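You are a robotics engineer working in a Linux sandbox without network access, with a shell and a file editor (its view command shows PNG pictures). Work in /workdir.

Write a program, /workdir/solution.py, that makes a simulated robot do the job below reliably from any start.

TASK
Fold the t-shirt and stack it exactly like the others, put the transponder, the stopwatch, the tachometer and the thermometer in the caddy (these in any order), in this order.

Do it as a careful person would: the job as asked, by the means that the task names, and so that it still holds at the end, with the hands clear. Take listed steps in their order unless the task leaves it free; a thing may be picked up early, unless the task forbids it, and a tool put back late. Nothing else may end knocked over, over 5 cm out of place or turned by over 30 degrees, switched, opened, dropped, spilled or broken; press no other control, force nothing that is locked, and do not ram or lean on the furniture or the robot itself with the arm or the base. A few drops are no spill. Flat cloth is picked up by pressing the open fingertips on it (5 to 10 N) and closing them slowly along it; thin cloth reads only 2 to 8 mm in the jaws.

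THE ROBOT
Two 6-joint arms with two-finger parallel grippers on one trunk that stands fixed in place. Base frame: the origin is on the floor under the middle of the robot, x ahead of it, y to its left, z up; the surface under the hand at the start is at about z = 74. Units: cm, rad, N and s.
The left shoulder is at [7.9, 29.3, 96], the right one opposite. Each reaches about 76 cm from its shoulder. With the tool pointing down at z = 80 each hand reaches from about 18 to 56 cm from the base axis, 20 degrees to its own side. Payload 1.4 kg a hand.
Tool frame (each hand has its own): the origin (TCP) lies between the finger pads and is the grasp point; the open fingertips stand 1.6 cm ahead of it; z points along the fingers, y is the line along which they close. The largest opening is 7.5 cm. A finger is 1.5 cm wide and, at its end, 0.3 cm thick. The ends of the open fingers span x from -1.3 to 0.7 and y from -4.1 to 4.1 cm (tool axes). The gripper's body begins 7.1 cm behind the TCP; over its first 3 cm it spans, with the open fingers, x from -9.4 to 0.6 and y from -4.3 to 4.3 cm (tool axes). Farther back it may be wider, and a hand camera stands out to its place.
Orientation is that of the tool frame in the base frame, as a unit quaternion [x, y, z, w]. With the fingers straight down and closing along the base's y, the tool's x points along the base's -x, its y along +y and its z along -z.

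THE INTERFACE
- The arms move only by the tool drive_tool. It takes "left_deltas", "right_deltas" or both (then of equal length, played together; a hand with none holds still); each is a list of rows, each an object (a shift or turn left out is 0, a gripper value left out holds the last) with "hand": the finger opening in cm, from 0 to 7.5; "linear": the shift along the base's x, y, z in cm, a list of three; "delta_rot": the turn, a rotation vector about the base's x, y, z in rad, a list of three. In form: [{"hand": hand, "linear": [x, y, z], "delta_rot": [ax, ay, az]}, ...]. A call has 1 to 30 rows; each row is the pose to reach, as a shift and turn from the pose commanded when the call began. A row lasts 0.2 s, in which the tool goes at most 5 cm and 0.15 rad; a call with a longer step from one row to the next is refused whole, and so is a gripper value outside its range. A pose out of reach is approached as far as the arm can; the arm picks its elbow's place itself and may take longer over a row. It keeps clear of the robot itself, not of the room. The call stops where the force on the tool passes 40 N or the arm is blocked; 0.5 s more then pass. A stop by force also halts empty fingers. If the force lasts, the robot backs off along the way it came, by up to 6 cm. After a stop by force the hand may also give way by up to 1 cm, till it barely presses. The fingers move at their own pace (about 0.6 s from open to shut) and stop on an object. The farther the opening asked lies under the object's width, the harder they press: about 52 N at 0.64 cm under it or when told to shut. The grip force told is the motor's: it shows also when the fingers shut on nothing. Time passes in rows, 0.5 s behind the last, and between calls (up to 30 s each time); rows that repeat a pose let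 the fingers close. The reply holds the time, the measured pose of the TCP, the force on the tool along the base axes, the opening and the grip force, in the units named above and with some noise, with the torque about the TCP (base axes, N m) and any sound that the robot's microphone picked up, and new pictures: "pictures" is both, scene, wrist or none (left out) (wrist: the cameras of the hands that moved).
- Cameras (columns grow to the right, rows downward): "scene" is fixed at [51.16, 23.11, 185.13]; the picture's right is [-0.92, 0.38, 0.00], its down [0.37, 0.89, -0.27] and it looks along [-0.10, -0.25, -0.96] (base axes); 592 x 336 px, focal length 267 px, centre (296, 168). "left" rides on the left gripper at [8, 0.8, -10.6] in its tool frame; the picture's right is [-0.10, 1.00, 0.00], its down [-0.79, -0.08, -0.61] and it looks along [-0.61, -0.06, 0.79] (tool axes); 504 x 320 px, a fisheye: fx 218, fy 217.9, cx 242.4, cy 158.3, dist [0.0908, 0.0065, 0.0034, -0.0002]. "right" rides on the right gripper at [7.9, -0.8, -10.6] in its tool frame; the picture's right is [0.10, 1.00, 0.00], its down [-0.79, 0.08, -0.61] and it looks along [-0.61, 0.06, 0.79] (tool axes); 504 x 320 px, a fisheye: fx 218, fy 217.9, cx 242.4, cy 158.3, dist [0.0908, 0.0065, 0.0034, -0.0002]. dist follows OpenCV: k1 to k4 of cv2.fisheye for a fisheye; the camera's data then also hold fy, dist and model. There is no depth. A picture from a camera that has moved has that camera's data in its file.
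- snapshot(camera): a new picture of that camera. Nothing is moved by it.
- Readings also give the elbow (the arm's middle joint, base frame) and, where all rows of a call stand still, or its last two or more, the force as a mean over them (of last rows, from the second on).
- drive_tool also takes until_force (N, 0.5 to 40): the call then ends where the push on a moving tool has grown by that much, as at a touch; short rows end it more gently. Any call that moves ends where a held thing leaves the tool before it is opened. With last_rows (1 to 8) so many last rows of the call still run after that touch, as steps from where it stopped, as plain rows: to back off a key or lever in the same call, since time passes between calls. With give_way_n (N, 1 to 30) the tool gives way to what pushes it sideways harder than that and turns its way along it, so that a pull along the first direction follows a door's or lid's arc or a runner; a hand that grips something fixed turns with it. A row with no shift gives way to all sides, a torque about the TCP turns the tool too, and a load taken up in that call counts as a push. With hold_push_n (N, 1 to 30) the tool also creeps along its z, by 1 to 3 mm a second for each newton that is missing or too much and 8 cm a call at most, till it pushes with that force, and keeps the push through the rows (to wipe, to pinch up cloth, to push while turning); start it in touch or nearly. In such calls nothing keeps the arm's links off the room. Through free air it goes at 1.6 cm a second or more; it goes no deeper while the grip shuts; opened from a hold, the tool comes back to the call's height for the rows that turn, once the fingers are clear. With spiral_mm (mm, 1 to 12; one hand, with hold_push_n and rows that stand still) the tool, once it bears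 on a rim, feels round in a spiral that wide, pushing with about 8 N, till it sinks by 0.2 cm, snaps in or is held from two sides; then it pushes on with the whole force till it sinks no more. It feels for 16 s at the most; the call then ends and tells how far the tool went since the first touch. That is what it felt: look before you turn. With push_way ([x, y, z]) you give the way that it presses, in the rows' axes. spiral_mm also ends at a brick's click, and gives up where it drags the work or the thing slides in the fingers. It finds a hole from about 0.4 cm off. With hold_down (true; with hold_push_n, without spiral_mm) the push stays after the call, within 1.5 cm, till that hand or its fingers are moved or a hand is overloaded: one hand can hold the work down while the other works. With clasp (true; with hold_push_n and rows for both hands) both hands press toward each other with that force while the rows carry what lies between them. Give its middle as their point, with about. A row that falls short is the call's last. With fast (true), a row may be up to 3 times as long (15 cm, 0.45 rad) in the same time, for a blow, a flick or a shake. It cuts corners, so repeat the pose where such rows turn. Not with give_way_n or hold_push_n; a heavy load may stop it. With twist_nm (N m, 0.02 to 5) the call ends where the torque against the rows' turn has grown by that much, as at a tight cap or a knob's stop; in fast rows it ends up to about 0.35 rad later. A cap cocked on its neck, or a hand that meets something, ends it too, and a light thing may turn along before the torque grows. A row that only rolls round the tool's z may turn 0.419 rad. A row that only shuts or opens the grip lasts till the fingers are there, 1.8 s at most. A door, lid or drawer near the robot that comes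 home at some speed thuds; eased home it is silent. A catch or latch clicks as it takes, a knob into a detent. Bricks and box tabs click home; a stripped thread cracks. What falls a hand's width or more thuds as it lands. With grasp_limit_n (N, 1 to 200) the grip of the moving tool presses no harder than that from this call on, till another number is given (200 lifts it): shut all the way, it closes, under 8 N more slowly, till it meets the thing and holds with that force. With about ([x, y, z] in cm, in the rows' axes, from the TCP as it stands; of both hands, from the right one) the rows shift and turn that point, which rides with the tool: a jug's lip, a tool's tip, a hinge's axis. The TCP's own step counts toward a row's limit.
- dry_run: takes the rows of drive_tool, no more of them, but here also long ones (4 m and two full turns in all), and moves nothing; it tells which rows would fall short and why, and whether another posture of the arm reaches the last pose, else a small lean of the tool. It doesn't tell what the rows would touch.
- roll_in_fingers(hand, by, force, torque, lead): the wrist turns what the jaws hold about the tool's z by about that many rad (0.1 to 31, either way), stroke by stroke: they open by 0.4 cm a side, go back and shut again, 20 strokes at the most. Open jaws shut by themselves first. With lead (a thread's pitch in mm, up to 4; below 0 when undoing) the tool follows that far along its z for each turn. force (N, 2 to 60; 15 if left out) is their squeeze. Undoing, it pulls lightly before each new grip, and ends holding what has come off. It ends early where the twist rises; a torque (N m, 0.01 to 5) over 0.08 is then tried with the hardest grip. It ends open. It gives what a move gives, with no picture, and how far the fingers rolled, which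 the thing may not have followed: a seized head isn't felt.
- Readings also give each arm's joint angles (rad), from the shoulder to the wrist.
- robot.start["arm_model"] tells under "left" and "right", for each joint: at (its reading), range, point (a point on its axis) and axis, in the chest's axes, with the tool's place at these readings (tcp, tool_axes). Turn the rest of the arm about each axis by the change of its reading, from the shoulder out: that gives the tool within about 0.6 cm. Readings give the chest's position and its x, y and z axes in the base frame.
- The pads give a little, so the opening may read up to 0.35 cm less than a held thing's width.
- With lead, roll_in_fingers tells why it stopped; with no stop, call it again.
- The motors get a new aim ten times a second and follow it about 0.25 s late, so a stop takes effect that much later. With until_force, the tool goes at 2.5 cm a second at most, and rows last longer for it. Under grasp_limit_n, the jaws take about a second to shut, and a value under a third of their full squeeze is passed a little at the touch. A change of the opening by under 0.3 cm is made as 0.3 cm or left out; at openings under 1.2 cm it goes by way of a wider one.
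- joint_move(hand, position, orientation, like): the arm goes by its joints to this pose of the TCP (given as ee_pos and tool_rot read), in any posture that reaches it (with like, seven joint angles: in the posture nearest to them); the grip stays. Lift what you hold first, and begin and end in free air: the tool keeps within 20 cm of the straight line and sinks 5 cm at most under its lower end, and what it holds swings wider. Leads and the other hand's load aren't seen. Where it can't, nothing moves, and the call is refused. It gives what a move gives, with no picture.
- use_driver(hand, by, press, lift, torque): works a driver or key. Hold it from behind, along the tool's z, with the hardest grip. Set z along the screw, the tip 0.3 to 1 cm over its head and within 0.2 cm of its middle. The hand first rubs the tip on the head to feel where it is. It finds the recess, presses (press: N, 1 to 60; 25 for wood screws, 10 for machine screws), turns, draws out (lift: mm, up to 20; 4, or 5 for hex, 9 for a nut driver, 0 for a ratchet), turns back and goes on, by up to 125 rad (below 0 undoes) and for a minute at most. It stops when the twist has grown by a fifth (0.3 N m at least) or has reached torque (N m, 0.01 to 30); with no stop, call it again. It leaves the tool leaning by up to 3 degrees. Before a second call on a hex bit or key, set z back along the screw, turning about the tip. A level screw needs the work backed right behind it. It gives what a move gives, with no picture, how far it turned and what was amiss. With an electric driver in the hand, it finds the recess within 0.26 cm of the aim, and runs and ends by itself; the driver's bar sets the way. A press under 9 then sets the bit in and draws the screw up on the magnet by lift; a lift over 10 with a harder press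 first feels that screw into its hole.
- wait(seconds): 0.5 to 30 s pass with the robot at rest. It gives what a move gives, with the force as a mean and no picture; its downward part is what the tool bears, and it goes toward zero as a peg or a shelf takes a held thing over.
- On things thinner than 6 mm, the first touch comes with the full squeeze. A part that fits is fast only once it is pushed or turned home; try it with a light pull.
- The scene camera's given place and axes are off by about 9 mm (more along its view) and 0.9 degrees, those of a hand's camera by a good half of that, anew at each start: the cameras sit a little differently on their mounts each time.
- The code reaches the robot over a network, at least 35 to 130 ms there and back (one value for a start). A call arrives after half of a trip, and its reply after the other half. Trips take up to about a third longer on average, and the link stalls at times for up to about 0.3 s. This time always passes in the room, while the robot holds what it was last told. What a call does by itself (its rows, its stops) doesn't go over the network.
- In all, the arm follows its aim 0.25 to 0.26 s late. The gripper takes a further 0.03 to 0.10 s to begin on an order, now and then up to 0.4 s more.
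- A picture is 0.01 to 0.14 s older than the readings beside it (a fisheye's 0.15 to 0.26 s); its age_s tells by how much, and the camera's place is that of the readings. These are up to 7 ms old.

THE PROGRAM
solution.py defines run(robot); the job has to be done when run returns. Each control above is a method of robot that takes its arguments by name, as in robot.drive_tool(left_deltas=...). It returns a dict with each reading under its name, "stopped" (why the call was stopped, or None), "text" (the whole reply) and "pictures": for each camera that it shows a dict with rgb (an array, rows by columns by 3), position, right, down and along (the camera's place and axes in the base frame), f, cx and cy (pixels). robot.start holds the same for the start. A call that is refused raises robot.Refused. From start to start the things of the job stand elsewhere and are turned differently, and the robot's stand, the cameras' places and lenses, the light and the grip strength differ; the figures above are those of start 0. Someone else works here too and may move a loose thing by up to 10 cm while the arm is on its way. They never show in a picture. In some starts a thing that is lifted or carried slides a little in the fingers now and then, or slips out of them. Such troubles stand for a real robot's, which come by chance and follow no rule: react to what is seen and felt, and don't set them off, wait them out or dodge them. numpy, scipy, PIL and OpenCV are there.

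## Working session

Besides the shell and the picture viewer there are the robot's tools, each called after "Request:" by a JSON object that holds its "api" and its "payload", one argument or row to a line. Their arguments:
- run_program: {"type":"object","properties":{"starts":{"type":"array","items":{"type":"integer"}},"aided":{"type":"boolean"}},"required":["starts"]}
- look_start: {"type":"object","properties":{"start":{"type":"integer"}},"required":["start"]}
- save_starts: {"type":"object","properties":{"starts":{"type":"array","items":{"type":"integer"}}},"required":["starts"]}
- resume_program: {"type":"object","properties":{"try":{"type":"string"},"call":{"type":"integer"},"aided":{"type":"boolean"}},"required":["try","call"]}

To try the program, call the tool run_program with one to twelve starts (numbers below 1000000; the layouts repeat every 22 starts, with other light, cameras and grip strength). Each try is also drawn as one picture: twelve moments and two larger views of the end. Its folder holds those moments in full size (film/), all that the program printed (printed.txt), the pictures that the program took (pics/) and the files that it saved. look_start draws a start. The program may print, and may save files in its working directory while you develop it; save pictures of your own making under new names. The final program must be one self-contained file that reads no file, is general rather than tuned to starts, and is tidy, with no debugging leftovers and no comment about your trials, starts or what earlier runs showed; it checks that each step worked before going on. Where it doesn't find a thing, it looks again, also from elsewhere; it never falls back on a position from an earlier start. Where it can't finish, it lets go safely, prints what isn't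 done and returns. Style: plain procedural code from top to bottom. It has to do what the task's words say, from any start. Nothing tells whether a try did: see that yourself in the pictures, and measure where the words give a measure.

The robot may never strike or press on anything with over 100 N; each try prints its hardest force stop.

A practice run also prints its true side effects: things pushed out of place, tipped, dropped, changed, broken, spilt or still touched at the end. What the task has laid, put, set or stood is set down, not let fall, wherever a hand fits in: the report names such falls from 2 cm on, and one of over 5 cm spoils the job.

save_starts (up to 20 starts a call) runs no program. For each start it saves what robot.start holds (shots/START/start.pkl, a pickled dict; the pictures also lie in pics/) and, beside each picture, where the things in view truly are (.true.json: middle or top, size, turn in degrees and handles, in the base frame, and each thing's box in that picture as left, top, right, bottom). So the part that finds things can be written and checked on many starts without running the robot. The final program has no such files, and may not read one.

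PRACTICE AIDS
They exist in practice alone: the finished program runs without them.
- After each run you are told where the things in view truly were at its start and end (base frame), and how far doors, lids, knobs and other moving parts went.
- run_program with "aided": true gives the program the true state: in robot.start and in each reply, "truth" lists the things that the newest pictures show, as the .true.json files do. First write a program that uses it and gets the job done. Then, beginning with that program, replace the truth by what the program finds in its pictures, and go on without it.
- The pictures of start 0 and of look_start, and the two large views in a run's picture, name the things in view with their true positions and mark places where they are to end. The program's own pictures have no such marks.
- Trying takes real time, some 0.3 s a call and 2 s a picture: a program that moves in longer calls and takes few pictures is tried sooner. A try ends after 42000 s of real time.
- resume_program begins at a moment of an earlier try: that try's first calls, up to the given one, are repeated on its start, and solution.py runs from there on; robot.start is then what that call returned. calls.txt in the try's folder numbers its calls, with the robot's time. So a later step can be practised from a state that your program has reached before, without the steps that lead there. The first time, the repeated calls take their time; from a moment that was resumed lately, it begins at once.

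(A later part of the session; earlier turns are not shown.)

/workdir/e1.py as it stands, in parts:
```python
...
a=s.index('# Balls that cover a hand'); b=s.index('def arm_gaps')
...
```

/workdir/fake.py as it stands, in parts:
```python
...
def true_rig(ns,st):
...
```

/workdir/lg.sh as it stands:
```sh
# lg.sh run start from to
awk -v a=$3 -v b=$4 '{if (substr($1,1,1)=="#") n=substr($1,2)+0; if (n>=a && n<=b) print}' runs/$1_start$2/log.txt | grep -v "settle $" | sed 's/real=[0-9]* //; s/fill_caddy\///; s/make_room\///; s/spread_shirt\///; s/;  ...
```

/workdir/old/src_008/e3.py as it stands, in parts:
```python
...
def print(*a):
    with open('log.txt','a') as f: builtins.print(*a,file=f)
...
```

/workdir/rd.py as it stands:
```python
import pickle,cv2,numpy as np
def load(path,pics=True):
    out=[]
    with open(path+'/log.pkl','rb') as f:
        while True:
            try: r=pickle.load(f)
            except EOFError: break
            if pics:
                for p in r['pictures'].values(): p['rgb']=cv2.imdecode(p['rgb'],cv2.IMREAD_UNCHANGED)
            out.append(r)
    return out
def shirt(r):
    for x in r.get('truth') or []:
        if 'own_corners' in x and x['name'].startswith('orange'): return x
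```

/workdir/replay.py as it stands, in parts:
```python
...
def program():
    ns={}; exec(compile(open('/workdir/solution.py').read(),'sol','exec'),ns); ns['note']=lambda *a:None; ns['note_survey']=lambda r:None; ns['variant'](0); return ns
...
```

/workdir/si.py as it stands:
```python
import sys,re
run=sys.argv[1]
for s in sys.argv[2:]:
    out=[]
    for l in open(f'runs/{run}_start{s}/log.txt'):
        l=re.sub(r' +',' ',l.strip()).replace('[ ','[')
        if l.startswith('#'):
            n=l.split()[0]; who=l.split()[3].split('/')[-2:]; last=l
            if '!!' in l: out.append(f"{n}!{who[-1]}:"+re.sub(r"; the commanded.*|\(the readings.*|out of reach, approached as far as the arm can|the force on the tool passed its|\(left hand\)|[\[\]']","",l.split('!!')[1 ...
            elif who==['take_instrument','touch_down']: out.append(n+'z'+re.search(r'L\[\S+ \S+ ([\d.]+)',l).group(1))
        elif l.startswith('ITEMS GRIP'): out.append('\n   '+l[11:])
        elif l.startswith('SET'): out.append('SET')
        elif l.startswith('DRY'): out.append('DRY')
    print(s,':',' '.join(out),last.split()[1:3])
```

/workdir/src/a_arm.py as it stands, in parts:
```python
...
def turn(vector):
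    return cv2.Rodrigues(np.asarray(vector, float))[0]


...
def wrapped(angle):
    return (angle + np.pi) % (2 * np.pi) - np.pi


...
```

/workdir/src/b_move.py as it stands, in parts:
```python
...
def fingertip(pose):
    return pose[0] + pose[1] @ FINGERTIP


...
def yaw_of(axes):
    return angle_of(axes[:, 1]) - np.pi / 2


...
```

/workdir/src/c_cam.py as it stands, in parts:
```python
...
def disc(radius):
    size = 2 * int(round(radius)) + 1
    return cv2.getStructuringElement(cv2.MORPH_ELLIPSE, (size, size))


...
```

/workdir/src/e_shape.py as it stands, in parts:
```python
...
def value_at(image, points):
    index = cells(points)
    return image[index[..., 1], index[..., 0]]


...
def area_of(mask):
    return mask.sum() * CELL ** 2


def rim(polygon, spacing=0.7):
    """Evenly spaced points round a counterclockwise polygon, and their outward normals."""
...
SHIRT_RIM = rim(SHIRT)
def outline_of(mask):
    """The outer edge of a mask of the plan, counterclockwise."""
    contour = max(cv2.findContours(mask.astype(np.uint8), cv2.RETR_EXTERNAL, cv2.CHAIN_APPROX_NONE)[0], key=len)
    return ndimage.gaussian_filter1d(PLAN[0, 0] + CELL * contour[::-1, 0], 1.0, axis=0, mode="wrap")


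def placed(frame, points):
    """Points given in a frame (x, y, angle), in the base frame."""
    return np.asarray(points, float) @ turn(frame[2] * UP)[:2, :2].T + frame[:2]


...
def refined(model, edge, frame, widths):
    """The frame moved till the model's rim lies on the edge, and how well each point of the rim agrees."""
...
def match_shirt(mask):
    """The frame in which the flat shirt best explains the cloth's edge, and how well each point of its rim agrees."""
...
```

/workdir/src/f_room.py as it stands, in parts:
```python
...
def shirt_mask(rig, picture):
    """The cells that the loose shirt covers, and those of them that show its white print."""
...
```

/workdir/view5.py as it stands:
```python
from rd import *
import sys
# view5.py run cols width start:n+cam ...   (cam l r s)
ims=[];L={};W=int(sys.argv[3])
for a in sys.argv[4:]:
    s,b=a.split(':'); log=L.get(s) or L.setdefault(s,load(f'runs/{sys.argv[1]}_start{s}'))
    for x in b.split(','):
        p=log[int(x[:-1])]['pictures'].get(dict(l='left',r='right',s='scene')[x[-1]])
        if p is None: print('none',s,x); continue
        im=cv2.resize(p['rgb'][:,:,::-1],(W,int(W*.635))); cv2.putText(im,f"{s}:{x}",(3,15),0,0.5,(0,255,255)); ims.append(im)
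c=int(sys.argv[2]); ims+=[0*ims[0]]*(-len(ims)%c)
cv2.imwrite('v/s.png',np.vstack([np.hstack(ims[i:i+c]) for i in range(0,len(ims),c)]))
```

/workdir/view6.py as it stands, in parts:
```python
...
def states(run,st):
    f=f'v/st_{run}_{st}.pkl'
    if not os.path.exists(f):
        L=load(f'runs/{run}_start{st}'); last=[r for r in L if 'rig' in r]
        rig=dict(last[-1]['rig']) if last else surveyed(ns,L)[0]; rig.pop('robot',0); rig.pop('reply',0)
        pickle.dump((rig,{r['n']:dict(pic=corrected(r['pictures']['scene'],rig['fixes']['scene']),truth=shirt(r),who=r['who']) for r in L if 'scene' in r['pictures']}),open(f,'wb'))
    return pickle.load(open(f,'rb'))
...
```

View /workdir/v/s.png

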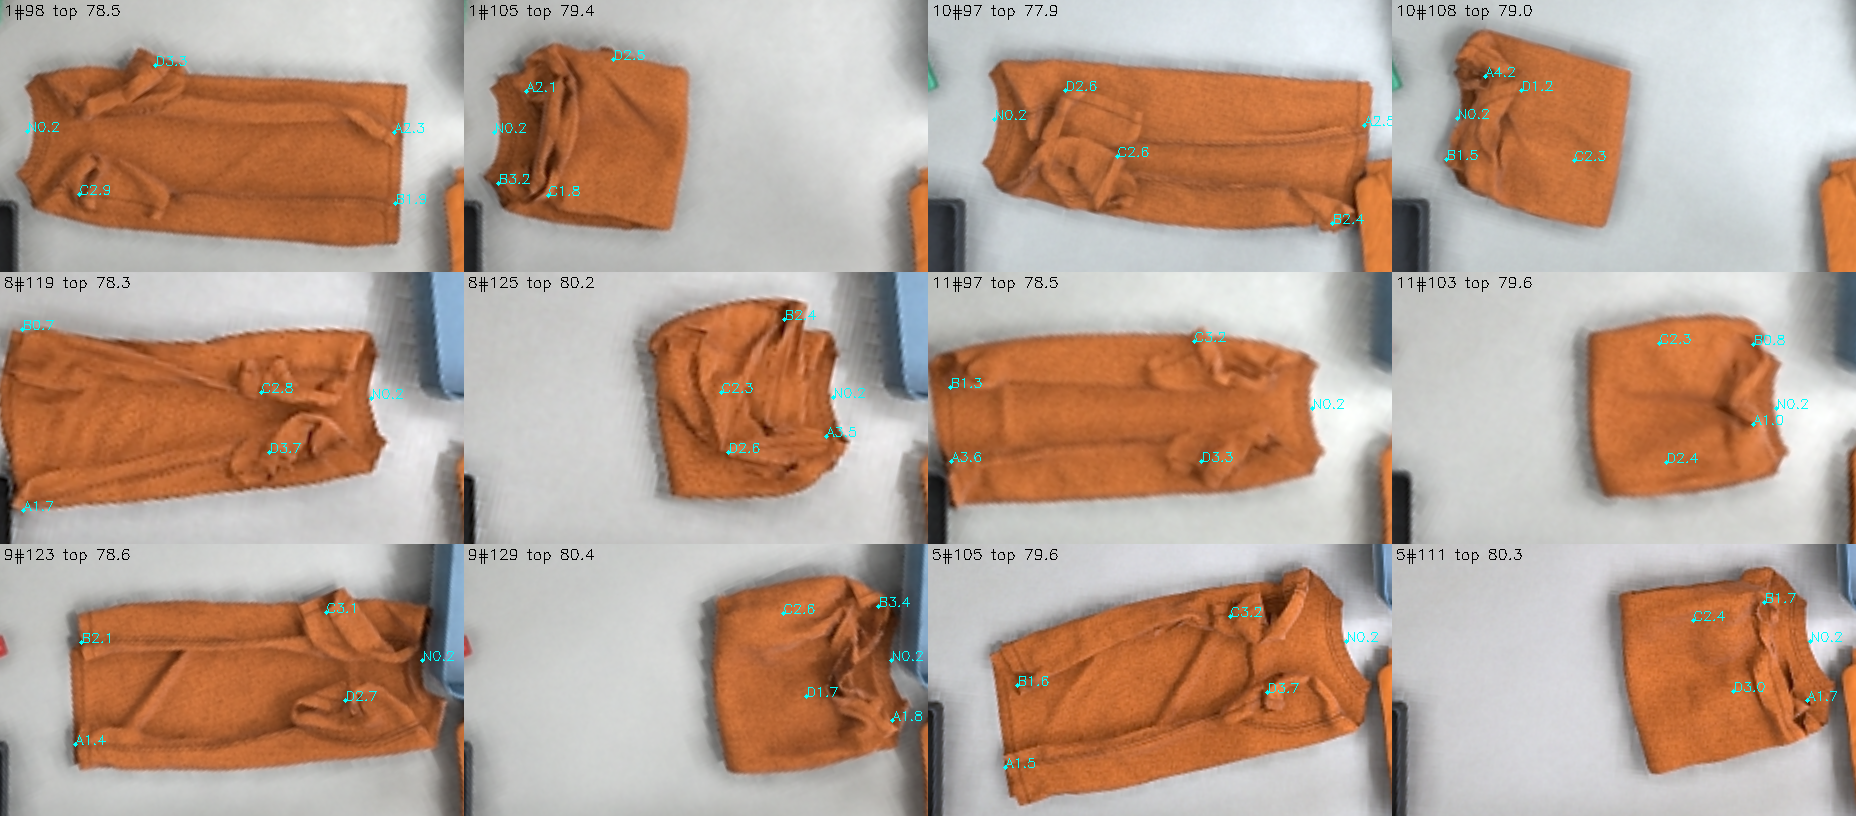

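```bash
cd /workdir && grep -h "BOX basket" runs/017_start{9,3,7,10,5}/log.txt; python - <<'E'
import sys; sys.path.insert(0,'/workdir')
from fake import *; from replay import program
ns=program()
for st in (9,3,7,10,5): print(st,np.round(true_rig(ns,st)[1]['boxes']['basket'],2).tolist())
E
sh lg.sh 017 3 120 124 230; echo; sh lg.sh 017 10 97 103 200; python si.py 017 5 | cut -c1-1800; for s in 1 8 11; do grep -h "final_look" runs/017_start$s/log.txt | tail -2 | head -1| cut -c1-40; grep "t=[0-9]" runs/017_start$s/log.txt | tail -1 | cut -c1-30; done
```

```text
BOX basket [ 61.1 -34.2   1.6  11.5  15.1  82.4] None
BOX basket [ 62.  -28.9   1.4  11.2  15.2  82.4] None
BOX basket [ 62.6 -29.4   0.2  15.2  11.6  82.4] None
BOX basket [ 61.9 -28.5   0.2  13.7  11.6  82.4] None
BOX basket [ 62.2 -31.6   0.    9.2  11.4  82.4] None
#120 t=None fold_sides/look_at_shirt 
LOOK A[51.3 -13.9 74.4] B[42.8 -12.2 76.2] C[35.1 23.4 77.7] D[51.8 16.4 77.5] N[42.8 30.9 74.2] top 79.2 open 0.48
HALF -1 [7.4 8.4 9.6 10.1 10. 10. 9.1]
FOLD {'left': array([-1.8, 37.2]), 'right': array([-1. , 37.5])} cost 8.57
PINCH {'left': (array([41.4, -10.9]), 0.82, [0.47, 0.17, -0.87], -3.02), 'right': (array([51. , -10.9]), 2.59, [0.45, -0.37, -0.81], -0.54)}
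#121 t=319.0 fold_hem/fold_over/pinch L[36.8 -3.8 90.4] F[1 -2 0] g6.53/0 R[49.4 -13.4 87.5] F[4 2 0] g6.47/0 
#122 t=325.9 fold_hem/fold_over/pinch L[40.2 -15.3 77.7] F[-2 4 4] g6.53/0 R[49. -12.9 76.9] F[3 2 3] g6.44/0 
#123 t=327.7 fold_hem/fold_over/pinch L[40.3 -15.3 77.4] F[0 -4 9] g6.5/0 R[49. -12.3 77. ] F[-2 -1 8] g6.44/0 
DRY left hand would fall short: row 3, 4, 5, 6, 7, 8, 9, 10, 11, 12 (row 3: the arm can't take that pose from this posture; short by 0.2 cm and 0.052 rad;
DRY left hand would fall short: row 2, 3, 4, 5, 6, 7, 8, 9, 10, 11, 12, 13, 14, 15, 16 (row 2: the arm can't take that pose from this posture; short by 0.
#124 t=331.3 fold_hem/fold_over/pinch L[40.9 -15.5 77.5] F[2 -2 2] g5.22/0 R[49. -11.9 77.3] F[3 2 0] g5.22/0 !! ["left hand out of reach, approached as far as the arm can: row 3 (row 3: the arm can't take that pose from this post
DRY left hand would fall short: row 2, 3, 4, 5, 6, 7, 8, 9, 10, 11, 12, 13, 14, 15, 16, 17, 18, 19, 20 (row 2: the arm can't take that pose from this post
DRY left hand would fall short: row 2, 3, 4 (row 2: the arm would meet the other arm; short by 0.2 cm and 0.122 rad; no clear posture reaches the last pos

#97 t=None fold_sides/look_at_shirt 
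LOOK A[45.3 -11.2 76.5] B[33.1 -7.2 76.4] C[41.4 19.7 76.6] D[49.7 26.1 76.6] N[46.1 35. 74.2] top 77.9 open 0.48
HALF -1 [10.4 10.8 11.3 11.2 11.2 10.7 10.2]
FOLD {'left': array([4.9, 37.7]), 'right': array([5.8, 38.4])} cost 0.1
PINCH {'left': (array([35.6, -6.2]), 0.24, [0.22, -0.31, -0.93], -1.3), 'right': (array([47.7, -8.7]), 2.22, [-0.08, 0.11, -0.99], 0.71)}
#98 t=228.2 fold_hem/fold_over/pinch L[32. -7.3 76.8] F[-1 5 10] g6.51/0 R[50.2 -11. 76. ] F[-6 -2 5] g6.53/0 
#99 t=230.0 fold_hem/fold_over/pinch L[34.3 -6.5 76.8] F[-4 0 10] g0.52/35 R[48.6 -9.2 75.9] F[6 2 5] g0.35/57 
#100 t=237.9 fold_hem/fold_over/glide L[41.5 32.7 78.2] F[-4 -2 1] g0.45/57 R[51.9 29.3 79.1] F[5 6 -2] g0.34/56 
LANDED {'left': array([0.2, 0. , -0.1]), 'right': array([0.1, 0. , 0.7])}
#101 t=252.1 fold_hem/fold_over/let_go L[41.4 34.4 79.2] F[0 0 -1] g3.55/0 R[52.4 30.9 80.1] F[0 -1 0] g3.54/0 
DRY right hand would fall short: row 5, 6, 7, 8, 9, 10, 11, 12, 13, 14, 15, 16, 17, 18, 19, 20, 21, 22, 23, 24, 25, 26, 27, 28, 29, 30 (row 5: the arm is 
DRY right hand would fall short: row 5, 6, 7, 8, 9, 10, 11, 12, 13, 14, 15, 16, 17, 18, 19, 20, 21, 22, 23, 24, 25, 26, 27, 28, 29, 30 (row 5: the arm is 
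#102 t=266.0 fold_hem/fold_over/let_go L[41.9 34.8 79.2] F[-3 -1 1] g3.55/0 R[52.3 30.8 80.2] F[-1 0 0] g3.54/0 !! ['right hand out of reach, approached as far as the arm can: row 4 (row 4: the arm is
#103 t=272.2 fold_hem/fold_over/let_go L[41.9 34.9 79.2] F[1 1 0] g3.55/0 R[52.3 30.9 80.4] F[-1 0 1] g3.54/0 !! ['right hand out of reach, approached as far as the arm can: row 1 (row 1: the arm is s
5 : 
   True [0.21, 0.11, -0.97] 0.0 0 the[57.3 32.1]e[-0.4 -0.2]a0t0 #29z75.7 SET 
   True [0.0, 0.0, -1.0] -3.14 0 tra[46.3 33.2]e[0.1 -0. ]a-2t0 #42z75.8 SET #99!pinch: "stopped in row 22 (right hand): the arm was blocked (arm near the robots body) DRY 
   True [0.22, 0.08, -0.97] 0.0 0 tra[55.5 49.6]e[-0. -0.1]a-2t0 #136z75.7 
   True [0.0, 0.0, -1.0] 0.0 0 the[50.7 42.2]e[-0.4 -0.2]a-1t0 #146z75.9 SET 
   True [0.35, 0.05, -0.94] 0.0 0 sto[60. 41.7]e[0.1 -0.1]a1t0 #159z75.7 SET 
   True [0.01, 0.3, -0.96] -0.18 -0.3 tac[47.5 55.3]e[0.1 -0. ]a-0t0 #172z76.7 #175!set_down: the left forearm leant on something, up to 14 N, stopped in row 22 : the arm was blocked 
   True [0.04, 0.56, -0.83] -0.36 0 tra[56.2 55.1]e[0. -0.6]a85t0 #194z75.8 SET 
   True [-0.15, 0.14, -0.98] -2.58 0.17 the[46.2 47.2]e[-0.4 -0.7]a4t0 DRY DRY #210z79.5 ['t=None', 'real=6547']
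#121 t=298.3 real=5714 final_look/settle
#182 t=438.0 real=6113 fill_ca
#141 t=329.9 real=5879 final_look/settle
#197 t=437.9 real=6189 fill_ca
#118 t=245.9 real=5161 final_look/settle
#208 t=412.9 real=5657 fill_caTraceback (most recent call last):
  File "<stdin>", line 4, in <module>
KeyError: 'basket'
```

```bash
cd /workdir && sh lg.sh 017 5 133 140 170; sh lg.sh 017 5 166 182 210; grep BOX runs/017_start5/log.txt | grep "bound\|caddy"; sh lg.sh 017 5 98 99 220; python - <<'E'
import sys; sys.path.insert(0,'/workdir')
from view6 import *
L=load('runs/017_start5')
for n in (174,175):
    r=L[n]; p=L[n-1]; print(n,r['who'])
    for d in r['args']['left_deltas'][::2]:
        s='left'; R=turn(d['delta_rot'])@Rotation.from_quat(p[s+'_tool_rot']).as_matrix(); print('  ',fingertip((np.add(p[s+'_ee_pos'],d['linear']),R)),R[:,2].round(1).tolist(),round(wrapped(yaw_of(R)),1),end=';')
    print()
for st in (9,3,7,10,5):
    L=load(f'runs/017_start{st}')
    print(st,[x for r in L for x in r.get('truth') or [] if 'basket' in x['name']][:1])
E
python view5.py 017 4 480 5:166s,170l,182s 9:73s
```

```text
#134 t=None take_instrument 
ITEMS GRIP True [0.22, 0.08, -0.97] 0.0 0 tra[55.5 49.6]e[-0. -0.1]a-2t0
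#135 t=312.9 take_instrument L[55. 49.6 80.4] F[-4 -1 0] g5.19/0 
#136 t=315.0 take_instrument/touch_down L[54.8 49.4 75.7] F[-3 -1 0] g5.17/0 
#137 t=317.8 take_instrument L[54.8 49.4 75.7] F[-2 -1 0] g0.0/0 
#138 t=320.9 take_instrument/open_and_rise L[55. 49.5 89.9] F[-5 -2 0] g5.19/0 
#139 t=323.8 look_at_instruments/overview/withdraw L[20.9 14.1 103.1] F[0 1 -1] g0.0/42 R[20.8 -14.5 103.4] F[-1 -1 0] g0.0/44 
#140 t=None look_at_instruments 
ITEMS sto[59.9 41.4]e[0. -0.4]a1t0 tac[47.5 54.7]e[0.1 -0.6]a0t0 the[50.6 41.9]e[-0.5 -0.5]a-2t0 tra[56.3 55.1]e[0.1 -0.6]a-1t0 cad[33.3 41.6]e[0.1 -0.1]a-1t0
#166 t=None look_at_instruments 
ITEMS sto[30.2 39.1]e[-0. 0.2]a2t0 tac[47.5 54.7]e[0.1 -0.6]a0t0 the[36.1 43.9]e[-0.1 -0.6]a-1t0 tra[56.3 55. ]e[0.1 -0.7]a87t0 cad[33.3 41.6]e[0.1 -0.1]a-1t0
#167 t=380.4 take_instrument L[47.3 52. 85.8] F[-8 -4 -2] g7.46/0 
#170 t=None take_instrument 
ITEMS GRIP True [0.01, 0.3, -0.96] -0.18 -0.3 tac[47.5 55.3]e[0.1 -0. ]a-0t0
#171 t=385.3 take_instrument L[47.6 55.1 81.2] F[-3 -1 0] g6.25/0 
#172 t=387.3 take_instrument/touch_down L[47.4 55. 76.7] F[-4 -2 2] g6.25/0 
#173 t=389.7 take_instrument L[47.4 55. 76.6] F[-2 -1 2] g3.61/27 
#174 t=391.0 take_instrument L[47.4 55.1 80.4] F[3 1 -2] g3.45/19 
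#175 t=396.0 set_down L[42.1 49.2 82. ] F[1 0 -1] g3.45/29 !! ['the left forearm leant on something, up to 14 N', 'stopped in row 22 (left hand): the arm was blocked
#176 t=398.2 set_down L[30.8 43.6 81.5] F[2 0 0] g3.45/29 
#177 t=401.0 set_down/touch_down L[31. 43.7 77.6] F[0 -1 13] g3.32/27 
#178 t=402.4 set_down L[29.4 44.5 81.2] F[0 -1 -1] g3.32/27 
#179 t=404.6 set_down/touch_down L[29.5 44.6 77.4] F[-1 -1 11] g3.32/27 
#180 t=409.3 set_aside/set_down L[48.2 50.2 81. ] F[-4 -1 -1] g3.32/27 
#181 t=411.4 set_aside/set_down/touch_down L[48.2 50.2 79.9] F[-1 -1 14] g3.32/28 
#182 t=412.8 set_aside/set_down L[47.5 49.9 80.2] F[-1 0 -1] g3.32/26 
BOX bound [ 50.   79.9   0.   60.   20.  200. ] None
BOX caddy [33.3 41.6 -0.   8.   8.  77.5] ('err', array([ 0.1, -0.1]), -0.7)
#98 t=None fold_sides/look_at_shirt 
LOOK A[23.5 23.7 74.2] B[43.8 24. 75.6] C[51. -2.8 77.1] D[21.2 -15.4 74.7] N[48.8 -17.2 74.2] top 79.6 open 0.74
HALF -1 [9.6 10.1 10.3 10.4 10.3 9.7 9.1]
FOLD {'left': array([8.1, 1.8]), 'right': array([17. , 3.7])} cost 0.13
PINCH {'left': (array([25.4, 21.6]), 0.22, [0.06, 0.01, -1.0], -1.36), 'right': (array([27.8, -14.5]), 0.82, [-0.04, 0.12, -0.99], -3.95)}
#99 t=226.2 fold_sides/fold_side/fold_over/pinch L[22.7 21.3 82.2] F[0 0 -1] g5.17/0 R[25.7 -16.8 82. ] F[0 0 -2] g5.21/0 !! ["stopped in row 22 (right hand): the arm was blocked (arm near the robot's body)
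174 fill_caddy/take_instrument
   [47.3 55.7 76.7] [-0.0, 0.3, -0.9] -0.0;   [47.5 55.9 79.9] [0.0, 0.3, -0.9] -0.0;
175 fill_caddy/set_down
   [47.2 53.9 78.9] [-0.0, 0.3, -0.9] -0.0;   [47.2 50.5 78.9] [-0.0, 0.3, -0.9] -0.0;   [46.5 48.9 79. ] [-0.0, 0.3, -1.0] 0.1;   [45.2 49.2 79.2] [-0.0, 0.3, -1.0] 0.4;   [43.9 49.5 79.5] [-0.0, 0.2, -1.0] 0.6;   [43.3 49.6 79.6] [-0.0, 0.2, -1.0] 0.8;   [42.7 49.8 79.7] [-0.0, 0.2, -1.0] 0.9;   [42.3 49.9 79.8] [-0.0, 0.1, -1.0] 1.0;   [41.9 50.  79.9] [-0.0, 0.1, -1.0] 1.1;   [41.6 50.1 79.9] [-0.0, 0.1, -1.0] 1.1;   [41.3 50.2 80. ] [-0.0, 0.1, -1.0] 1.2;   [41.  50.2 80.1] [-0.0, 0.1, -1.0] 1.3;   [40.7 50.3 80.1] [-0.0, 0.1, -1.0] 1.3;   [40.3 50.4 80.2] [-0.0, 0.2, -1.0] 1.4;   [40.  50.5 80.3] [-0.0, 0.2, -1.0] 1.5;
9 [{'name': 'washing basket', 'centre': [61.6, -33.2, 78.2], 'size': [29.0, 22.0, 8.5], 'yaw': 0.0, 'tilt': 0, 'foot_top_z': [74.0, 82.5]}]
3 [{'name': 'washing basket', 'centre': [62.1, -28.3, 78.2], 'size': [29.0, 22.0, 8.5], 'yaw': -10.0, 'tilt': 0, 'foot_top_z': [74.0, 82.5]}]
7 [{'name': 'washing basket', 'centre': [62.5, -29.3, 78.2], 'size': [29.0, 22.0, 8.5], 'yaw': 14.0, 'tilt': 0, 'foot_top_z': [74.0, 82.5]}]
10 [{'name': 'washing basket', 'centre': [64.0, -27.7, 78.2], 'size': [29.0, 22.0, 8.5], 'yaw': 10.0, 'tilt': 0, 'foot_top_z': [74.0, 82.5]}]
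5 [{'name': 'washing basket', 'centre': [68.8, -31.1, 78.2], 'size': [29.0, 22.0, 8.5], 'yaw': 3.0, 'tilt': 0, 'foot_top_z': [74.0, 82.5]}]
none 5 182s
```

View /workdir/v/s.png

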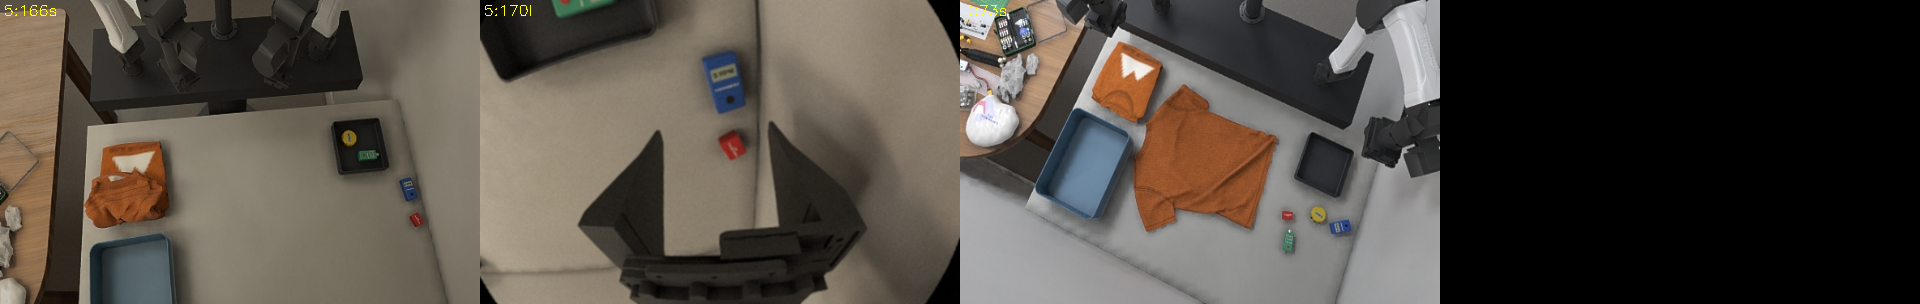

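```bash
cd /workdir && cat > z13.py <<'E'
from view6 import *
out=[]
for st in range(12):
    rig,S=states('017',st)
    for n,x in S.items():
        if 'spread_shirt/look' not in x['who'] or not x['truth']: continue
        mask,white=shirt_mask(rig,x['pic'])
        if area_of(mask)<900: continue
        frame,ag=match_shirt(mask); t=x['truth']; O=outline_of(mask); edge=rim(O)
        full=cv2.filter2D(mask.astype(np.float32),-1,disc(20)/disc(20).sum())
        nerr=np.linalg.norm(placed(frame,[0,45])-t['neck'][:2])
        if nerr>8: print('BAD',st,n,round(ag.mean(),2),area_of(mask),round(nerr)); continue
        for side in (1,-1):
            part=np.linalg.norm(SHIRT_RIM[0]-[13.9*side,2],axis=1)<12
            local,w=refined([a[part] for a in SHIRT_RIM],edge,frame,(3,2,1.5,1,1))
            f=local if w.mean()>.7 else frame
            p=O[np.linalg.norm(O-placed(f,[23*side,-7]),axis=1).argmin()]
            out.append((min(np.linalg.norm(p-c[:2]) for c in t['own_corners'][:2]),value_at(full,p),w.mean(),np.linalg.norm(p-placed(frame,[15.9*side,0])),f'{st}#{n}'))
out.sort()
print(' | '.join(f'{a:.1f} f{b:.2f} w{c:.2f} d{d:.0f}' for a,b,c,d,e in out))
E
timeout 550 python z13.py
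```

```text
BAD 0 102 0.58 1217.8125 23
BAD 2 61 0.33 1140.4375 22
BAD 2 68 0.29 1246.3125 20
BAD 4 79 0.23 954.25 29
0.2 f0.35 w0.89 d5 | 0.3 f0.29 w0.89 d0 | 0.3 f0.28 w0.98 d1 | 0.3 f0.37 w0.89 d4 | 0.4 f0.28 w0.90 d1 | 0.4 f0.27 w0.89 d1 | 0.5 f0.31 w0.91 d4 | 0.6 f0.29 w0.93 d2 | 0.6 f0.26 w0.94 d1 | 0.6 f0.31 w0.94 d1 | 0.6 f0.31 w0.86 d4 | 0.7 f0.32 w0.86 d5 | 0.7 f0.33 w0.93 d1 | 0.7 f0.31 w0.93 d1 | 0.8 f0.32 w0.92 d5 | 0.8 f0.25 w0.90 d4 | 0.8 f0.31 w0.94 d3 | 0.8 f0.29 w0.95 d1 | 0.8 f0.29 w0.91 d3 | 0.9 f0.29 w0.95 d3 | 1.0 f0.30 w0.96 d1 | 1.0 f0.29 w0.95 d1 | 1.1 f0.37 w0.87 d5 | 1.2 f0.29 w0.96 d0 | 1.3 f0.30 w0.95 d2 | 1.3 f0.32 w0.92 d1 | 1.4 f0.29 w0.93 d3 | 1.4 f0.31 w0.92 d3 | 1.5 f0.38 w0.76 d2 | 1.6 f0.34 w0.83 d6 | 1.7 f0.31 w0.93 d4 | 1.7 f0.37 w0.93 d7 | 1.7 f0.31 w0.94 d0 | 1.8 f0.28 w0.95 d1 | 1.8 f0.28 w0.95 d0 | 1.8 f0.35 w0.91 d1 | 1.9 f0.36 w0.90 d3 | 2.1 f0.31 w0.93 d3 | 2.1 f0.43 w0.69 d5 | 2.1 f0.37 w0.77 d7 | 2.3 f0.29 w0.57 d4 | 2.3 f0.38 w0.80 d2 | 2.5 f0.35 w0.74 d4 | 2.6 f0.33 w0.91 d8 | 2.6 f0.23 w0.95 d3 | 2.6 f0.45 w0.67 d5 | 2.6 f0.38 w0.86 d3 | 2.8 f0.39 w0.72 d6 | 2.9 f0.37 w0.87 d6 | 3.1 f0.32 w0.79 d7 | 3.3 f0.31 w0.92 d1 | 3.4 f0.43 w0.57 d7 | 3.5 f0.26 w0.97 d9 | 3.5 f0.28 w0.93 d1 | 3.5 f0.35 w0.86 d4 | 4.0 f0.36 w0.81 d5 | 4.2 f0.34 w0.79 d3 | 4.3 f0.48 w0.48 d7 | 4.5 f0.33 w0.92 d5 | 4.5 f0.47 w0.56 d9 | 4.7 f0.30 w0.80 d5 | 4.8 f0.31 w0.61 d5 | 4.9 f0.31 w0.02 d12 | 5.0 f0.39 w0.82 d7 | 5.0 f0.35 w0.87 d6 | 5.1 f0.42 w0.45 d6 | 5.2 f0.37 w0.77 d5 | 6.2 f0.23 w0.04 d11 | 6.3 f0.48 w0.49 d10 | 6.8 f0.48 w0.43 d10 | 7.0 f0.31 w0.90 d10 | 7.1 f0.38 w0.73 d7 | 7.2 f0.24 w0.12 d11 | 7.2 f0.24 w0.07 d11 | 7.2 f0.40 w0.66 d8 | 7.3 f0.37 w0.73 d9 | 7.5 f0.40 w0.72 d11 | 7.7 f0.26 w0.92 d9 | 7.7 f0.32 w0.65 d9 | 7.8 f0.25 w0.86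 d7 | 8.4 f0.33 w0.88 d11 | 8.7 f0.28 w0.75 d6 | 9.0 f0.23 w0.81 d8 | 9.3 f0.52 w0.00 d20 | 15.3 f0.50 w0.00 d25 | 16.4 f0.51 w0.00 d27 | 18.9 f0.50 w0.00 d24 | 22.6 f0.50 w0.00 d26 | 22.8 f0.50 w0.00 d26 | 23.0 f0.50 w0.00 d27
```

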